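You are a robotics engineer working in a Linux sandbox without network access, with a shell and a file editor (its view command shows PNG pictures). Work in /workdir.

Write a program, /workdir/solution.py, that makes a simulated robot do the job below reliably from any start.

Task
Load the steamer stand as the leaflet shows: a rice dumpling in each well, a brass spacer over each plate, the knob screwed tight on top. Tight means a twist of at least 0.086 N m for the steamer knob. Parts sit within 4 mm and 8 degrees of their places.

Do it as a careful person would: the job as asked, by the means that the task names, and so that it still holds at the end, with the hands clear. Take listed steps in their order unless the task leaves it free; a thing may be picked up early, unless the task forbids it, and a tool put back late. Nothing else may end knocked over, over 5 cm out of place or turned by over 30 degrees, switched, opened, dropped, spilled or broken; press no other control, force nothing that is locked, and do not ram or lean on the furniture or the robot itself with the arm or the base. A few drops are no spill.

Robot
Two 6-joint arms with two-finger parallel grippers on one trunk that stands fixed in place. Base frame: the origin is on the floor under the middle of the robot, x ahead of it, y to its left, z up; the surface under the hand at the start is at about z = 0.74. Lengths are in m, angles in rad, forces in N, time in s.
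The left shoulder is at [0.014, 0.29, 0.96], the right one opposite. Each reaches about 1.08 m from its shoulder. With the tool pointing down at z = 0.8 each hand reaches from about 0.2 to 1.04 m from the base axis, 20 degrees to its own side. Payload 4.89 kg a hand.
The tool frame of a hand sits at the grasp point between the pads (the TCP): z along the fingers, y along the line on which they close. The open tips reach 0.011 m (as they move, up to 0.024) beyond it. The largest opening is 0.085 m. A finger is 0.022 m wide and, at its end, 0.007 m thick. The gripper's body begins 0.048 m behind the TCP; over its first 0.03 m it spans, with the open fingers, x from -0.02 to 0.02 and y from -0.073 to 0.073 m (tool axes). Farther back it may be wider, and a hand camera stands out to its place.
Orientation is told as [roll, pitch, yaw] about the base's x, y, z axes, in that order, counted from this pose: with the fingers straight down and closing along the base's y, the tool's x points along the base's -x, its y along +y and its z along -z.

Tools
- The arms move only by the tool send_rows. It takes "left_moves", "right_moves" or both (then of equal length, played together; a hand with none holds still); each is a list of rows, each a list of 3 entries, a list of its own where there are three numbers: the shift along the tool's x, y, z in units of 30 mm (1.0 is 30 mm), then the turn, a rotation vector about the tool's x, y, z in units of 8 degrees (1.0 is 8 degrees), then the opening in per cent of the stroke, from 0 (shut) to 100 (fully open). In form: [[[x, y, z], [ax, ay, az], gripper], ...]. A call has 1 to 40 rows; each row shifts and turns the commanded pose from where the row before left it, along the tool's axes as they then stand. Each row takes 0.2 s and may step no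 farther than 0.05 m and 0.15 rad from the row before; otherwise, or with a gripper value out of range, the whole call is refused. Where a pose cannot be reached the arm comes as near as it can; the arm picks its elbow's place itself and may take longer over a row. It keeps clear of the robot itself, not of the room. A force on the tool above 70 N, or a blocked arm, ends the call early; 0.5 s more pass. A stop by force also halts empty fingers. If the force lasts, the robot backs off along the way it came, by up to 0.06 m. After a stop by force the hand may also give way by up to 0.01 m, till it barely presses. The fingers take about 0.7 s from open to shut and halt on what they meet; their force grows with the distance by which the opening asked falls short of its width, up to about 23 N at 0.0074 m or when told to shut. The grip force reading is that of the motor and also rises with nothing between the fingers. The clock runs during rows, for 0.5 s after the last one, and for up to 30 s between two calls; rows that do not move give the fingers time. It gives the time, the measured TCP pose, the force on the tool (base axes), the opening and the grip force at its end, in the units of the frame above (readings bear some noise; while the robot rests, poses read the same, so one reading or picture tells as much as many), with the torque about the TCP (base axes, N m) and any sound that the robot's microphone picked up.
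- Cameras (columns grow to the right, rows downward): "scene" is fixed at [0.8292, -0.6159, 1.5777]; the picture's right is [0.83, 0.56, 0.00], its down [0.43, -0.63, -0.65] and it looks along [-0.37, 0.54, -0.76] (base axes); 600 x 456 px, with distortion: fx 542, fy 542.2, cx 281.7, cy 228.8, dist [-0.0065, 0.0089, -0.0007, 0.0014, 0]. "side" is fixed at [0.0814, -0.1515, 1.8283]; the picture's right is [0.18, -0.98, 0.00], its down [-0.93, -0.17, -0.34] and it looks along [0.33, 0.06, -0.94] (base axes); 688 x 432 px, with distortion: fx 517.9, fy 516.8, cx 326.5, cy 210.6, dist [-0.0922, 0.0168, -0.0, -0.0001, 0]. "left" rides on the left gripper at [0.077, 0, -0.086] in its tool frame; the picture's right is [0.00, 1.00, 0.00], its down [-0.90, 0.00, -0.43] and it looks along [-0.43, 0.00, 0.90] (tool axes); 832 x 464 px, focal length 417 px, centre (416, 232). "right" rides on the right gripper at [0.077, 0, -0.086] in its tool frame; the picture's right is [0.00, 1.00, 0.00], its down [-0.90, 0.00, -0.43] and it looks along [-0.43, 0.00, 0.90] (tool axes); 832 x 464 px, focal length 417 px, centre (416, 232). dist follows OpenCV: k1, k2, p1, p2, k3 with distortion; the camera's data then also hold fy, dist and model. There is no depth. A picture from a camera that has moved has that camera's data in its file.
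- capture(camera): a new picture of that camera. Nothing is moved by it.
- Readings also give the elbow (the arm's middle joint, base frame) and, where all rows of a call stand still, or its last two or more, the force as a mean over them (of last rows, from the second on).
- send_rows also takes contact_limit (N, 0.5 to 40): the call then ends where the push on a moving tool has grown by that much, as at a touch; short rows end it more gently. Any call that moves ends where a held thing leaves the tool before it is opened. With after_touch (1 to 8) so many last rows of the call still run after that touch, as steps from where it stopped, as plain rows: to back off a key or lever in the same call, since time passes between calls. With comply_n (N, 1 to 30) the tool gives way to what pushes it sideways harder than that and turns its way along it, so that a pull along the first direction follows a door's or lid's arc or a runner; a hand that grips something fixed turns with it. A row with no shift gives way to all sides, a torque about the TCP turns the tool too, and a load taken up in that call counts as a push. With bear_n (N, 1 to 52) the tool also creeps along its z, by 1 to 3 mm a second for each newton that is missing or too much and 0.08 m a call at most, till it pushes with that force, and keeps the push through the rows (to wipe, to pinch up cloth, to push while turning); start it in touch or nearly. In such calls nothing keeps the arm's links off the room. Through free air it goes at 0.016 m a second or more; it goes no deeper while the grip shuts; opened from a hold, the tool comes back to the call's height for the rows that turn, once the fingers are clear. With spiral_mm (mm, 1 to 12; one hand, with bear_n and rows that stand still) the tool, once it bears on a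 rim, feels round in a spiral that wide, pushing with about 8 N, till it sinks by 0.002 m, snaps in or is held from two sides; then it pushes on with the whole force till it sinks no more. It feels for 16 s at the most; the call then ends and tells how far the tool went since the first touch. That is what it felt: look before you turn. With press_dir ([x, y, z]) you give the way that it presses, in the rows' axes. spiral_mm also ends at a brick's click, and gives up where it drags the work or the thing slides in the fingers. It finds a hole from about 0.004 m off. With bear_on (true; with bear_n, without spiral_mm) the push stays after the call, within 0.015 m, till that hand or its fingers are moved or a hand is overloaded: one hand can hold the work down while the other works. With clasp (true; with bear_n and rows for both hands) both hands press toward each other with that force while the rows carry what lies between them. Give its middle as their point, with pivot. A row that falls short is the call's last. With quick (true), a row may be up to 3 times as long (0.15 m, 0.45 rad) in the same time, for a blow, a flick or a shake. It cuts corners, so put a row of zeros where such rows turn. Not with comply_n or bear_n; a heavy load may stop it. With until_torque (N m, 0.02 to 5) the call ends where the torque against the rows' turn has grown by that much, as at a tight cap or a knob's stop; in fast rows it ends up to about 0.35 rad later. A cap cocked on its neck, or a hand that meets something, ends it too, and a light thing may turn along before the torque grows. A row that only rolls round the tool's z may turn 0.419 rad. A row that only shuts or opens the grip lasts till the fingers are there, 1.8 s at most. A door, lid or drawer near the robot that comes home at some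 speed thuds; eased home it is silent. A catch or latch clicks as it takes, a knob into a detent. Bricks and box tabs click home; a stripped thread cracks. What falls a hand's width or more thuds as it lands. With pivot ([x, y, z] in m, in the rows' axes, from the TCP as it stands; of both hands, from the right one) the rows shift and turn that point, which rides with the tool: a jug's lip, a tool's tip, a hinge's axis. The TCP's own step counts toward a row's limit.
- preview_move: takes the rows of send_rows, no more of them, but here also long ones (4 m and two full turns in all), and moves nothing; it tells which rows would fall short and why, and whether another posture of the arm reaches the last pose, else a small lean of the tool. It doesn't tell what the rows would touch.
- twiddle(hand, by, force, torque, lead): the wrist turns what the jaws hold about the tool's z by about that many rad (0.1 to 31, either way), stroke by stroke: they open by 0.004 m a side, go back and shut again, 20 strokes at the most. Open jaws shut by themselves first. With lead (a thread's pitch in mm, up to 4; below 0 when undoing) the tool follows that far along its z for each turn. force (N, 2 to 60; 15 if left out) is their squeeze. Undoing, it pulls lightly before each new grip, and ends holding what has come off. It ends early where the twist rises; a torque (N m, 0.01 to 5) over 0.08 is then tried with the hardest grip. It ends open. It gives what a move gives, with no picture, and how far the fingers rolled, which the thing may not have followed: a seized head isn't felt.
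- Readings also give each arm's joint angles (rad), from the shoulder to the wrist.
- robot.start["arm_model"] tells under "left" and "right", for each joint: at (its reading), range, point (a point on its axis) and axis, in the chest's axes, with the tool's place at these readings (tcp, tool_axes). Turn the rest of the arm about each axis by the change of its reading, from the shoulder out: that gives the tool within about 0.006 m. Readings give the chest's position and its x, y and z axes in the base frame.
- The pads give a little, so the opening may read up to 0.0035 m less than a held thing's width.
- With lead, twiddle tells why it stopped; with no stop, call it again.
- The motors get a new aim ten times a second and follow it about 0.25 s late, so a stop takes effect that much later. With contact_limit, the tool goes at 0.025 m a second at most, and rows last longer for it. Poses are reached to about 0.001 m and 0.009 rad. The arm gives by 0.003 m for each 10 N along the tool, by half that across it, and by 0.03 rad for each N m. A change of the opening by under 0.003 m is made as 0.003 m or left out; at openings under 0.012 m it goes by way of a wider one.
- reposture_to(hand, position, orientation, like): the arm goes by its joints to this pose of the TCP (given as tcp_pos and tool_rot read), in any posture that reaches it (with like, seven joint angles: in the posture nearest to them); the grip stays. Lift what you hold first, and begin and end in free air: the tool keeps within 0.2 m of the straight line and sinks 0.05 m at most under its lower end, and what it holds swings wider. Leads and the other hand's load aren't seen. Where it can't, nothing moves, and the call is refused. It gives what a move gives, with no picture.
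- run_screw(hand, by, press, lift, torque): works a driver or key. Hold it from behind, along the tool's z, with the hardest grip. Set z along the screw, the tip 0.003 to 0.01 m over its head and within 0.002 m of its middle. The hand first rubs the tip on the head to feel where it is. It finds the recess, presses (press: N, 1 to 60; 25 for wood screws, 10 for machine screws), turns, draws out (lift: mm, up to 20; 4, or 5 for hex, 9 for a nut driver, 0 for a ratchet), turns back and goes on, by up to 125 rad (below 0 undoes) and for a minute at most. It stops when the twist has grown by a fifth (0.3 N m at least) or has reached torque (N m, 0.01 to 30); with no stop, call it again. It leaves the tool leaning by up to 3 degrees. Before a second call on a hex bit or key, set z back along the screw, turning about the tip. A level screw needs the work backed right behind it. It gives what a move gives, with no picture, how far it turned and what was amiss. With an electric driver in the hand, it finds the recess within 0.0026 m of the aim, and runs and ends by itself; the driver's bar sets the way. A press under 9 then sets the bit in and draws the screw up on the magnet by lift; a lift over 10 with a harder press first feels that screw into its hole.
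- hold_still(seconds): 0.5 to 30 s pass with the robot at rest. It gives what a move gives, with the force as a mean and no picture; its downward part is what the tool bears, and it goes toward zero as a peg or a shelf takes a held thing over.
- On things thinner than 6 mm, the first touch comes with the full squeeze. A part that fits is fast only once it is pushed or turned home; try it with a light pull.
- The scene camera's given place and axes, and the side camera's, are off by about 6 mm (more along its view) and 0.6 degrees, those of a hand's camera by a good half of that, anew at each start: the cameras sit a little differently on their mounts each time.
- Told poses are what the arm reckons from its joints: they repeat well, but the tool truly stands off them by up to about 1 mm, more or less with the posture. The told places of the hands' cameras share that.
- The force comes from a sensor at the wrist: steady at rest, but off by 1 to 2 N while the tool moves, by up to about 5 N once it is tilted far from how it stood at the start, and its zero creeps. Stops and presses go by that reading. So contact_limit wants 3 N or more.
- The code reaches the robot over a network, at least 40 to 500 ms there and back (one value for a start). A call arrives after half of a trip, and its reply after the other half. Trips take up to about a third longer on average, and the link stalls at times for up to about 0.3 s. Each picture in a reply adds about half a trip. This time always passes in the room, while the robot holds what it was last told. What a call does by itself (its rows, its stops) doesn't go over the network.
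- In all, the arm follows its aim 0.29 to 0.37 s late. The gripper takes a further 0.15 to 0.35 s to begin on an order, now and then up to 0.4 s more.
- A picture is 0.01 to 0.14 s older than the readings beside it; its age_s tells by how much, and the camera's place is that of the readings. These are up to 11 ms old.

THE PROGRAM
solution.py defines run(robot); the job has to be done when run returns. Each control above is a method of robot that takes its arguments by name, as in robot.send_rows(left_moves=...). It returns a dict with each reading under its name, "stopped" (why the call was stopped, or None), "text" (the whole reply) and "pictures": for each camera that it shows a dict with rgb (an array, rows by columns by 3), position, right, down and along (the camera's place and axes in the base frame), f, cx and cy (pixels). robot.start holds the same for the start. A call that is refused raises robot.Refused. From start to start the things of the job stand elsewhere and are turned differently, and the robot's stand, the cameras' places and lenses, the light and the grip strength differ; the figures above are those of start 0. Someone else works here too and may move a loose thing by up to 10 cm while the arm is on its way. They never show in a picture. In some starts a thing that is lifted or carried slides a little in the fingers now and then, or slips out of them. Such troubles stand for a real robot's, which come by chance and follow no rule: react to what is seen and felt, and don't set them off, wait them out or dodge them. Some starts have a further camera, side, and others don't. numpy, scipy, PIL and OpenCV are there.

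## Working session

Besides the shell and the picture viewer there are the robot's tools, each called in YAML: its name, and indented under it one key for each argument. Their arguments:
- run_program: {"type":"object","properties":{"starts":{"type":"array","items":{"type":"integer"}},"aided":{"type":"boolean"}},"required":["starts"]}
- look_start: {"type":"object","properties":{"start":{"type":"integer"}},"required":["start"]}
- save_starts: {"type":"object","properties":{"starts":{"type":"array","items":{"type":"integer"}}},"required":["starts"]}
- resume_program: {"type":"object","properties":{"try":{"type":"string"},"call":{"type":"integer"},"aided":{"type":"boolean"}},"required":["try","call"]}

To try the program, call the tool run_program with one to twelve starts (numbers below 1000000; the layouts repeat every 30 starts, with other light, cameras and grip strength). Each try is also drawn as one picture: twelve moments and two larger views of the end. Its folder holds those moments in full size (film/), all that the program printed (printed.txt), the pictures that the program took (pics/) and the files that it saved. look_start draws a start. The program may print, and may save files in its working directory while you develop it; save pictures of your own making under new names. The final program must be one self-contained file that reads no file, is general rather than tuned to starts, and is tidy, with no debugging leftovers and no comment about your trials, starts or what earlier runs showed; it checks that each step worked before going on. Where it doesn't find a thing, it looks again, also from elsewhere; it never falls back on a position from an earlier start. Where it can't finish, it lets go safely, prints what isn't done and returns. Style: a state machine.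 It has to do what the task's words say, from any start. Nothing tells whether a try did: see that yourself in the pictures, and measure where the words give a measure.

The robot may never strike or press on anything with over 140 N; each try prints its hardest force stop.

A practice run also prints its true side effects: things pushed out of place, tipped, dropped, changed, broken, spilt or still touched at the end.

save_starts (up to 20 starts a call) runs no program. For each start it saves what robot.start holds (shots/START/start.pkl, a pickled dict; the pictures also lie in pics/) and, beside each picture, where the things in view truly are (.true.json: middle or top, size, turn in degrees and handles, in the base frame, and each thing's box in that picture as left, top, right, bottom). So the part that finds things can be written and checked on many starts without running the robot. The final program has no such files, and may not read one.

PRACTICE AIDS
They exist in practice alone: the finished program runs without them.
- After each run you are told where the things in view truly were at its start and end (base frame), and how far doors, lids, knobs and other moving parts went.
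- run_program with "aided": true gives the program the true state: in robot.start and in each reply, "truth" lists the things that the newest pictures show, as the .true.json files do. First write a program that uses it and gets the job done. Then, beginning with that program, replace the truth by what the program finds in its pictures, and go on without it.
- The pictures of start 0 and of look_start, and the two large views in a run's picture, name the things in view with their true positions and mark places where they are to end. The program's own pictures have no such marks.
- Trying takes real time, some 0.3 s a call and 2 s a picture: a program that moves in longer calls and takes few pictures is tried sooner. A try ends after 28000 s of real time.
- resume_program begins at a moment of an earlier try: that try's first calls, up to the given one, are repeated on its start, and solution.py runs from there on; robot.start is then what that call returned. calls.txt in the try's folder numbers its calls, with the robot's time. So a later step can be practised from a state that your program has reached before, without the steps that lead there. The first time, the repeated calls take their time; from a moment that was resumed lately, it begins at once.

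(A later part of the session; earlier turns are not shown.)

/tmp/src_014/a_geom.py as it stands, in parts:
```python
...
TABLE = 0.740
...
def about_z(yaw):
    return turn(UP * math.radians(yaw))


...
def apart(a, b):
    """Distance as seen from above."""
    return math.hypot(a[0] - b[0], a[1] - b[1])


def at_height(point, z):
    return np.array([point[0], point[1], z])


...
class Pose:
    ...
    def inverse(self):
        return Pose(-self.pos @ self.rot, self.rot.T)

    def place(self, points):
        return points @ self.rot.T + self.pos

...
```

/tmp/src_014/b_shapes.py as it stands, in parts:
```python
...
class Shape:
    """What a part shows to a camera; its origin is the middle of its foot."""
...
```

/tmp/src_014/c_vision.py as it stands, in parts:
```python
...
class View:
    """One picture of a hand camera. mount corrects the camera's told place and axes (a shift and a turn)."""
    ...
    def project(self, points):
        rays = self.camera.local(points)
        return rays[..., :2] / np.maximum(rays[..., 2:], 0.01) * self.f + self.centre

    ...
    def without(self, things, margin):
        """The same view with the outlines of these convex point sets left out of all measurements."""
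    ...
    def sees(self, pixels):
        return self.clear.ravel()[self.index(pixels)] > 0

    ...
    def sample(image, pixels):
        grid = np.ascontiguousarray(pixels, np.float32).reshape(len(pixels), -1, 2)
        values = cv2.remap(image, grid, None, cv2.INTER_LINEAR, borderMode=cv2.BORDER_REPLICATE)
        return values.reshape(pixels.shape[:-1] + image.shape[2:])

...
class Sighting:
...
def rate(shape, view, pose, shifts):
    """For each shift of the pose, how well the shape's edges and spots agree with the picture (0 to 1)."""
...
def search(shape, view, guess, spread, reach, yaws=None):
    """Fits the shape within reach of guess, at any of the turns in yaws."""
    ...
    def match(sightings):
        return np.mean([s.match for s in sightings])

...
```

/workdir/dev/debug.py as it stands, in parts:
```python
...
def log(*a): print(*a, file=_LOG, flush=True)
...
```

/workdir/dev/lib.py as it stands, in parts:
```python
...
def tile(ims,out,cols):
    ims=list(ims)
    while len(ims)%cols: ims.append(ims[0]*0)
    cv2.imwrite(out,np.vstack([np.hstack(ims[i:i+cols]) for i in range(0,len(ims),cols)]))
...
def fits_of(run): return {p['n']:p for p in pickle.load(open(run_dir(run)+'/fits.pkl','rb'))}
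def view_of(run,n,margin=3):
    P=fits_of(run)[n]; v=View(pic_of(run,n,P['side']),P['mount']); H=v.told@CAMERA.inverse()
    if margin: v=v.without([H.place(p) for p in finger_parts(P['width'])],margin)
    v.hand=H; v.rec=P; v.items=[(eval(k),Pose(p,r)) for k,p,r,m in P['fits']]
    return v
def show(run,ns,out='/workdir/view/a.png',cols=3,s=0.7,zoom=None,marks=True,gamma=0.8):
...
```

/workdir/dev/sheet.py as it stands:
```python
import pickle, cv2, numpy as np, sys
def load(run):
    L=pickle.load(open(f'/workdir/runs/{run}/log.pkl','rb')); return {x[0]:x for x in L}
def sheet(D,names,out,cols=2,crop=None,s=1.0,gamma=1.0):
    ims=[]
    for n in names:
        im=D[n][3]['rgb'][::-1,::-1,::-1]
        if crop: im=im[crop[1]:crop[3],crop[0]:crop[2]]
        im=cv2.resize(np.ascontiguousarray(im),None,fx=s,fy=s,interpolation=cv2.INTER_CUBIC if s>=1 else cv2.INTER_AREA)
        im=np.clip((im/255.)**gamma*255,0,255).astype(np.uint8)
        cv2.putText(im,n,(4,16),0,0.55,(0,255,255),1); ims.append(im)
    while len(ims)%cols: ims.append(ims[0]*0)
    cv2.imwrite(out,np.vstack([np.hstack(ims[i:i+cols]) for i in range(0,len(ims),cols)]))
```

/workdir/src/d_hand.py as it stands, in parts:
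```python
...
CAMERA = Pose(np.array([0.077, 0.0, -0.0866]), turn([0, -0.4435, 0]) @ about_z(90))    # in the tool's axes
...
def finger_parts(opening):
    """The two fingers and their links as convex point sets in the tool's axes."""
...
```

View /workdir/view/a.png

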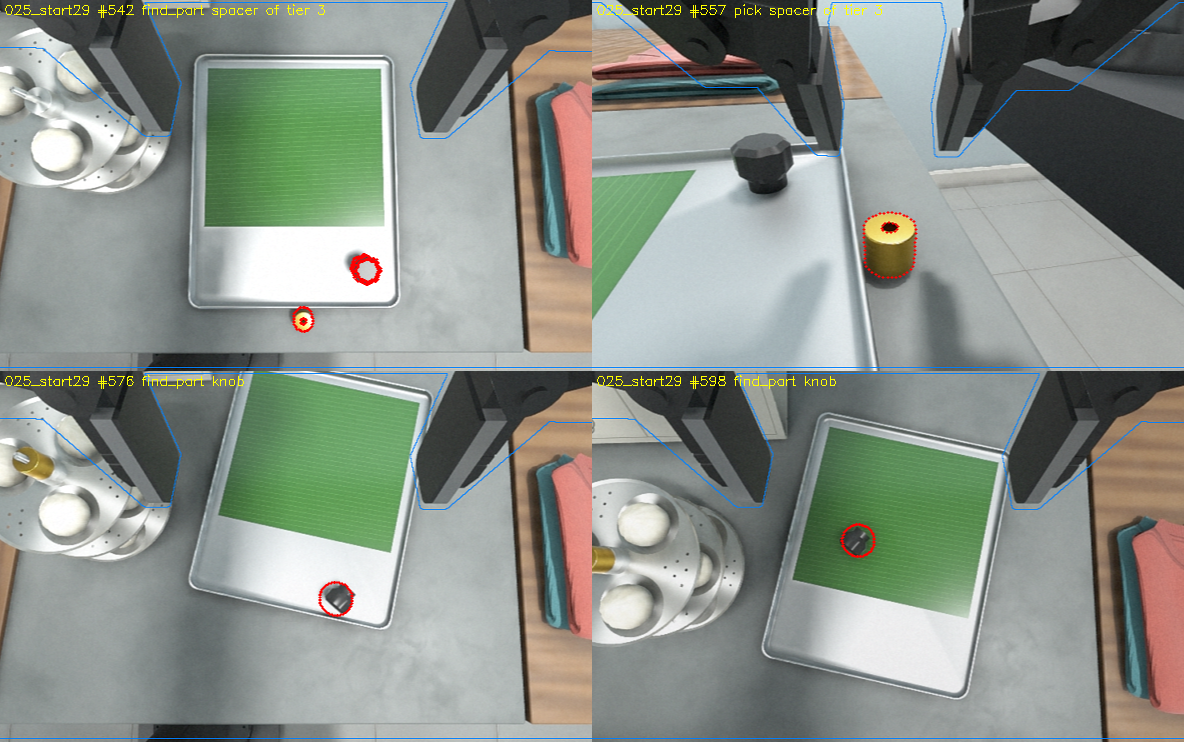

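```bash
cd /workdir; python3 - <<'E'
import re,glob,collections,json
W=collections.defaultdict(list)
for r in sorted(glob.glob('runs/02[1-5]*/log.txt')):
    st='';L=open(r).read().split('\n')
    for i,l in enumerate(L):
        m=re.match(r'(\w+) \[(\w+)',l)
        if m:
            if m[1]=='carry':
                for k in range(i-1,i-12,-1):
                    w=re.search(r' w=([\d.]+) g=([\d.]+)',L[k])
                    if w: W[m[2]].append(float(w[1])); break
for k,v in W.items(): print(k,sorted(collections.Counter(v).items()))
j=json.load(open('shots/0/pics/000_side.true.json'))
for t in j['things']: print({k:v for k,v in t.items() if k!='box'})
E
ls shots | tr '\n' ' '
```

```text
plate [(22.3, 1), (22.4, 3), (22.5, 1), (22.8, 2), (23.6, 1), (23.7, 1), (23.8, 2), (24.0, 1), (24.1, 1), (24.2, 1)]
dumpling [(34.8, 1), (35.0, 1), (35.1, 5), (35.2, 4), (35.3, 2), (35.5, 10), (35.6, 2), (35.7, 11), (35.9, 1), (36.0, 2), (36.1, 1), (38.2, 1)]
spacer [(20.3, 1), (20.8, 1), (21.1, 1), (21.3, 1), (21.5, 1), (21.6, 1), (21.8, 1), (21.9, 2), (22.0, 1), (24.3, 1)]
knob [(28.9, 1), (29.3, 1), (30.0, 1)]
{'name': 'steamer stand', 'centre': [0.45, 0.025, 0.819], 'size': [0.12, 0.12, 0.159], 'yaw': -78.0, 'tilt': 0, 'foot_top_z': [0.74, 0.899]}
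{'name': 'steamer plate', 'centre': [0.38, 0.379, 0.762], 'size': [0.15, 0.148, 0.028], 'yaw': -93.0, 'tilt': 0, 'foot_top_z': [0.748, 0.776]}
{'name': 'rice dumpling', 'centre': [0.393, -0.126, 0.761], 'size': [0.037, 0.037, 0.035], 'yaw': -34.0, 'tilt': 0, 'foot_top_z': [0.744, 0.779]}
{'name': 'rice dumpling', 'centre': [0.423, -0.21, 0.761], 'size': [0.037, 0.037, 0.035], 'yaw': 42.0, 'tilt': 0, 'foot_top_z': [0.744, 0.779]}
{'name': 'rice dumpling', 'centre': [0.42, -0.297, 0.761], 'size': [0.037, 0.037, 0.035], 'yaw': 164.0, 'tilt': 0, 'foot_top_z': [0.744, 0.779]}
{'name': 'brass spacer', 'centre': [0.319, -0.126, 0.753], 'size': [0.022, 0.022, 0.018], 'yaw': 49.0, 'tilt': 0, 'foot_top_z': [0.744, 0.762]}
{'name': 'steamer plate', 'centre': [0.372, 0.209, 0.762], 'size': [0.15, 0.148, 0.028], 'yaw': -73.0, 'tilt': 0, 'foot_top_z': [0.748, 0.776]}
{'name': 'rice dumpling', 'centre': [0.476, -0.134, 0.761], 'size': [0.037, 0.037, 0.035], 'yaw': 70.0, 'tilt': 0, 'foot_top_z': [0.744, 0.779]}
{'name': 'rice dumpling', 'centre': [0.513, -0.228, 0.761], 'size': [0.037, 0.037, 0.035], 'yaw': -139.0, 'tilt': 0, 'foot_top_z': [0.744, 0.779]}
{'name': 'rice dumpling', 'centre': [0.489, -0.297, 0.761], 'size': [0.037, 0.037, 0.035], 'yaw': 164.0, 'tilt': 0, 'foot_top_z': [0.744, 0.779]}
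{'name': 'brass spacer', 'centre': [0.336, -0.209, 0.753], 'size': [0.022, 0.022, 0.018], 'yaw': -153.0, 'tilt': 0, 'foot_top_z': [0.744, 0.762]}
{'name': 'steamer plate', 'centre': [0.538, 0.287, 0.762], 'size': [0.15, 0.148, 0.028], 'yaw': -53.0, 'tilt': 0, 'foot_top_z': [0.748, 0.776]}
{'name': 'rice dumpling', 'centre': [0.558, -0.153, 0.761], 'size': [0.037, 0.037, 0.035], 'yaw': 90.0, 'tilt': 0, 'foot_top_z': [0.744, 0.779]}
{'name': 'rice dumpling', 'centre': [0.581, -0.257, 0.761], 'size': [0.037, 0.037, 0.035], 'yaw': -99.0, 'tilt': 0, 'foot_top_z': [0.744, 0.779]}
{'name': 'rice dumpling', 'centre': [0.557, -0.32, 0.761], 'size': [0.037, 0.037, 0.035], 'yaw': 120.0, 'tilt': 0, 'foot_top_z': [0.744, 0.779]}
{'name': 'brass spacer', 'centre': [0.342, -0.249, 0.753], 'size': [0.022, 0.022, 0.018], 'yaw': 90.0, 'tilt': 0, 'foot_top_z': [0.744, 0.762]}
0 1 10 11 12 13 14 15 16 17 18 19 2 20 21 22 23 24 25 26 27 28 29 3 4 5 6 7 8 9 
```

```bash
cd /workdir; python3 -c "
exec(open('dev/lib.py').read())
L=[]
for s in (0,2,13,23,29,5):
    r=f'025_start{s}'; F=fits_of(r); N=sorted(F); N=[n for n in N if F[n]['state'].startswith('seek')][:2]
    L+=[(r,n) for n in N]
print(L)
show(None,L,s=0.5,cols=4)
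"
```

```text
[('025_start0', 4), ('025_start0', 7), ('025_start2', 4), ('025_start2', 7), ('025_start13', 4), ('025_start13', 7), ('025_start23', 4), ('025_start23', 7), ('025_start29', 4), ('025_start29', 7), ('025_start5', 4), ('025_start5', 7)]
```

View /workdir/view/a.png

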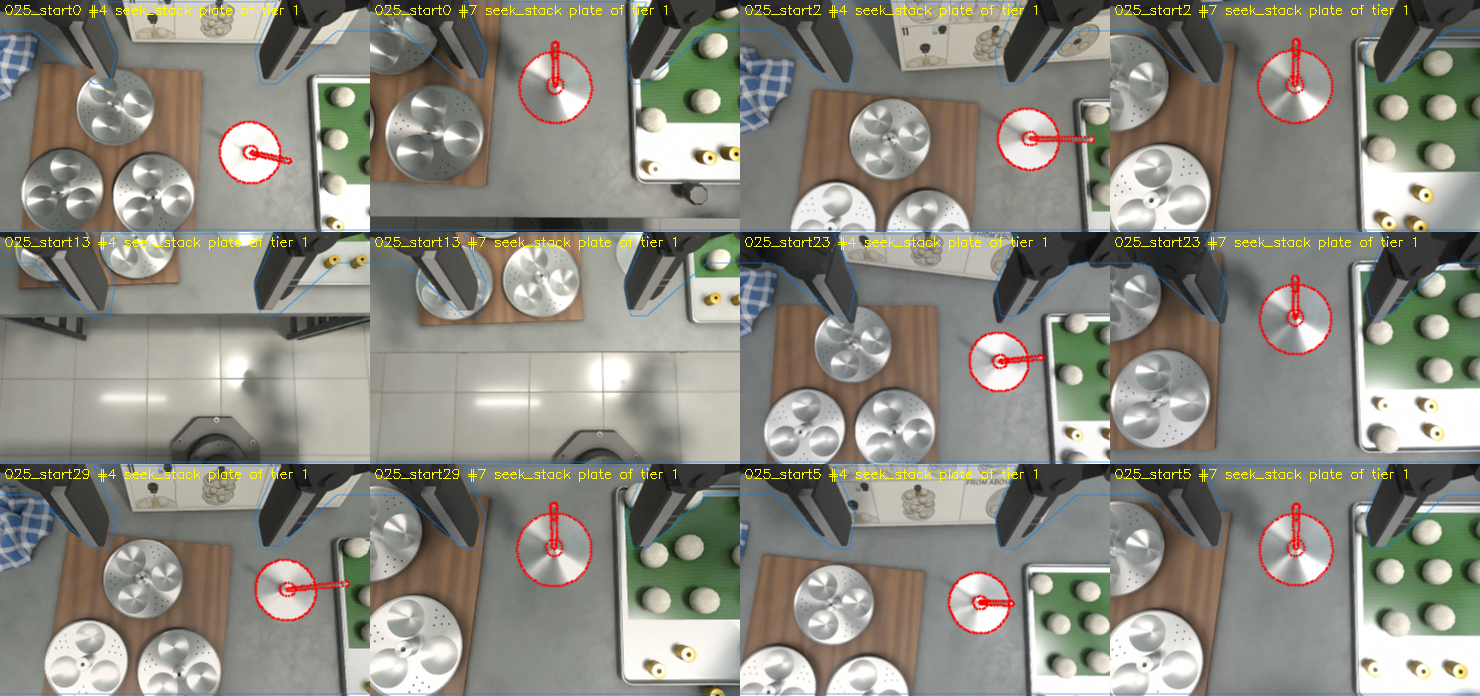

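```bash
cd /workdir; python3 - <<'E'
exec(open('dev/lib.py').read())
LEAFLET_FOOT = Shape("leaflet", 0.2, 0.0, creases=[np.outer(np.arange(-0.07, 0.12, 0.004), (0, 1, 0))])
def find_leaflet(view, stand):
    backs = np.arange(0.09, 0.36, 0.001); yaws=range(-12,13)
    rates = np.array([rate(LEAFLET_FOOT, view, Pose(stand, about_z(yaw)), np.outer(backs, (1, 0, 0))) for yaw in yaws])
    r=rates.max(0); i=np.argmax(r>0.5)
    return backs[i], yaws[rates[:,i].argmax()], r[i:i+5].max(), r[:max(i-6,1)].max()
out=[]
for s in range(30):
    st=pickle.load(open(f'shots/{s}/start.pkl','rb'))
    T=[t for f in glob.glob(f'shots/{s}/pics/*.true.json') for t in json.load(open(f))['things'] if t['name']=='steamer stand'][0]
    p=at_height(T['centre'],TABLE); b=np.array(st['arm_model']['right']['point'][0])
    res=[]
    for side in ('left','right'):
        v=View(st['pictures'][side],np.zeros(6)); H=v.told@CAMERA.inverse(); v=v.without([H.place(q) for q in finger_parts(0.085)],16)
        if v.sees(v.project(p+np.array([[0.13,0,0],[0.28,0,0]]))).all(): res.append((side,np.round(find_leaflet(v,p),3)))
    print(s,p[:2],f'r={apart(p,b):.3f}',res)
for s in (0,2,23,29,5):
    v=view_of(f'025_start{s}',4,16); print(s,np.round(find_leaflet(v,at_height(v.items[0][1].pos,TABLE)),3))
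E
```

```text
0 [0.45 0.03] r=0.592 [('left', array([ 0.22, -2.  ,  0.69,  0.32]))]
1 [0.45 0.12] r=0.662 [('left', array([0.14, 6.  , 0.66, 0.32])), ('right', array([0.15, 8.  , 0.69, 0.26]))]
2 [ 0.48 -0.05] r=0.556 [('left', array([0.14, 3.  , 0.65, 0.31]))]
3 [0.54 0.07] r=0.686 [('left', array([0.17, 4.  , 0.7 , 0.3 ])), ('right', array([0.16, 5.  , 0.62, 0.23]))]
4 [0.39 0.04] r=0.563 [('left', array([ 0.21, -4.  ,  0.67,  0.26]))]
5 [0.48 0.04] r=0.623 [('left', array([0.16, 2.  , 0.67, 0.32]))]
6 [0.46 0.06] r=0.625 [('left', array([0.14, 0.  , 0.65, 0.25])), ('right', array([ 0.14, -1.  ,  0.61,  0.24]))]
7 [0.45 0.03] r=0.599 [('left', array([ 0.17, -2.  ,  0.69,  0.32])), ('right', array([ 0.17, -3.  ,  0.64,  0.32]))]
8 [0.38 0.14] r=0.648 []
9 [0.39 0.07] r=0.584 [('left', array([ 0.22, -2.  ,  0.63,  0.27]))]
10 [0.51 0.04] r=0.649 [('left', array([ 0.15, -6.  ,  0.7 ,  0.31]))]
11 [0.44 0.05] r=0.601 []
12 [0.48 0.05] r=0.636 [('left', array([ 0.22, -6.  ,  0.68,  0.22])), ('right', array([ 0.21, -6.  ,  0.69,  0.26]))]
13 [0.79 0.03] r=0.863 []
14 [0.42 0.05] r=0.594 [('left', array([0.24, 0.  , 0.7 , 0.25])), ('right', array([0.24, 0.  , 0.69, 0.34]))]
15 [0.41 0.08] r=0.611 [('left', array([ 0.19, -3.  ,  0.73,  0.28]))]
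16 [0.57 0.09] r=0.718 [('right', array([0.17, 4.  , 0.61, 0.29]))]
17 [0.43 0.1 ] r=0.636 [('left', array([0.24, 5.  , 0.71, 0.3 ])), ('right', array([0.25, 5.  , 0.65, 0.37]))]
18 [ 0.49 -0.01] r=0.595 [('left', array([ 0.23, -8.  ,  0.68,  0.35]))]
19 [0.46 0.14] r=0.689 [('left', array([ 0.27, -5.  ,  0.68,  0.3 ])), ('right', array([0.27, 4.  , 0.69, 0.32]))]
20 [0.46 0.  ] r=0.582 [('left', array([0.23, 6.  , 0.66, 0.36])), ('right', array([0.24, 8.  , 0.58, 0.18]))]
21 [0.37 0.06] r=0.571 [('left', array([0.27, 4.  , 0.66, 0.3 ]))]
22 [0.45 0.05] r=0.611 [('left', array([0.17, 3.  , 0.67, 0.28])), ('right', array([0.17, 4.  , 0.62, 0.18]))]
23 [0.5 0. ] r=0.607 [('left', array([ 0.16, -8.  ,  0.71,  0.25]))]
24 [0.52 0.1 ] r=0.696 [('left', array([0.15, 1.  , 0.71, 0.29]))]
25 [ 0.5  -0.01] r=0.602 [('left', array([ 0.16, -6.  ,  0.57,  0.3 ]))]
26 [0.38 0.04] r=0.563 []
27 [ 0.41 -0.  ] r=0.542 [('left', array([0.22, 7.  , 0.68, 0.4 ])), ('right', array([0.23, 8.  , 0.6 , 0.18]))]
28 [0.44 0.05] r=0.603 [('left', array([0.19, 7.  , 0.67, 0.32]))]
29 [ 0.5  -0.05] r=0.577 [('left', array([0.16, 0.  , 0.71, 0.33]))]
0 [ 0.22 -5.    0.66  0.4 ]
2 [0.15 2.   0.56 0.35]
23 [  0.16 -11.     0.57   0.23]
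29 [0.17 2.   0.57 0.47]
5 [0.16 1.   0.6  0.4 ]
```

```bash
cd /workdir; python3 - <<'E'
exec(open('dev/lib.py').read())
LEAFLET_FOOT = Shape("leaflet", 0.2, 0.0, creases=[np.outer(np.arange(-0.07, 0.12, 0.004), (0, 1, 0))])
def find_leaflet(view, stand):
    backs = np.arange(0.09, 0.36, 0.001); yaws=range(-12,13)
    rates = np.array([rate(LEAFLET_FOOT, view, Pose(stand, about_z(yaw)), np.outer(backs, (1, 0, 0))) for yaw in yaws])
    i=np.argmax(rates.max(0)>0.52); w=rates[:,i:i+5]; a,b=np.unravel_index(w.argmax(),w.shape)
    return Pose(stand+(backs[i+b],0,0),about_z(yaws[a]))
ims=[]
for s in (0,1,2,3,5,6,10,12,16,18,19,20,23,24,25,27,28,29):
    st=pickle.load(open(f'shots/{s}/start.pkl','rb'))
    T=[t for f in glob.glob(f'shots/{s}/pics/*.true.json') for t in json.load(open(f))['things'] if t['name']=='steamer stand'][0]
    p=at_height(T['centre'],TABLE)
    for side in ('left','right'):
        v=View(st['pictures'][side],np.zeros(6)); H=v.told@CAMERA.inverse(); v=v.without([H.place(q) for q in finger_parts(0.085)],16)
        if v.sees(v.project(p+np.array([[0.13,0,0],[0.28,0,0]]))).all():
            F=find_leaflet(v,p); break
    # rectify the scene picture onto the assumed leaflet plane
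    pic=st['pictures'].get('side',st['pictures']['scene']); sv=View(pic,np.zeros(6))
    y,z=np.meshgrid(np.arange(0.4,-0.4,-0.002),np.arange(0.36,-0.03,-0.002))
    P=F.place(np.dstack([0.35*z,y,z]))
    im=np.ascontiguousarray(sv.sample(sv.rgb,sv.project(P))[:,:,::-1].astype(np.uint8))
    for yy in (0.3,0.2,0,-0.2,-0.3): cv2.line(im,(int((0.4-yy)/0.002),170),(int((0.4-yy)/0.002),195),(0,0,255),1)
    cv2.line(im,(0,40),(400,40),(255,0,0),1)
    cv2.putText(im,f"{s} {'side' if 'side' in st['pictures'] else 'scene'}",(4,14),0,0.5,(0,255,255),1); ims.append(im)
tile(ims,'view/a.png',3)
E
```

```text
(no output)
```

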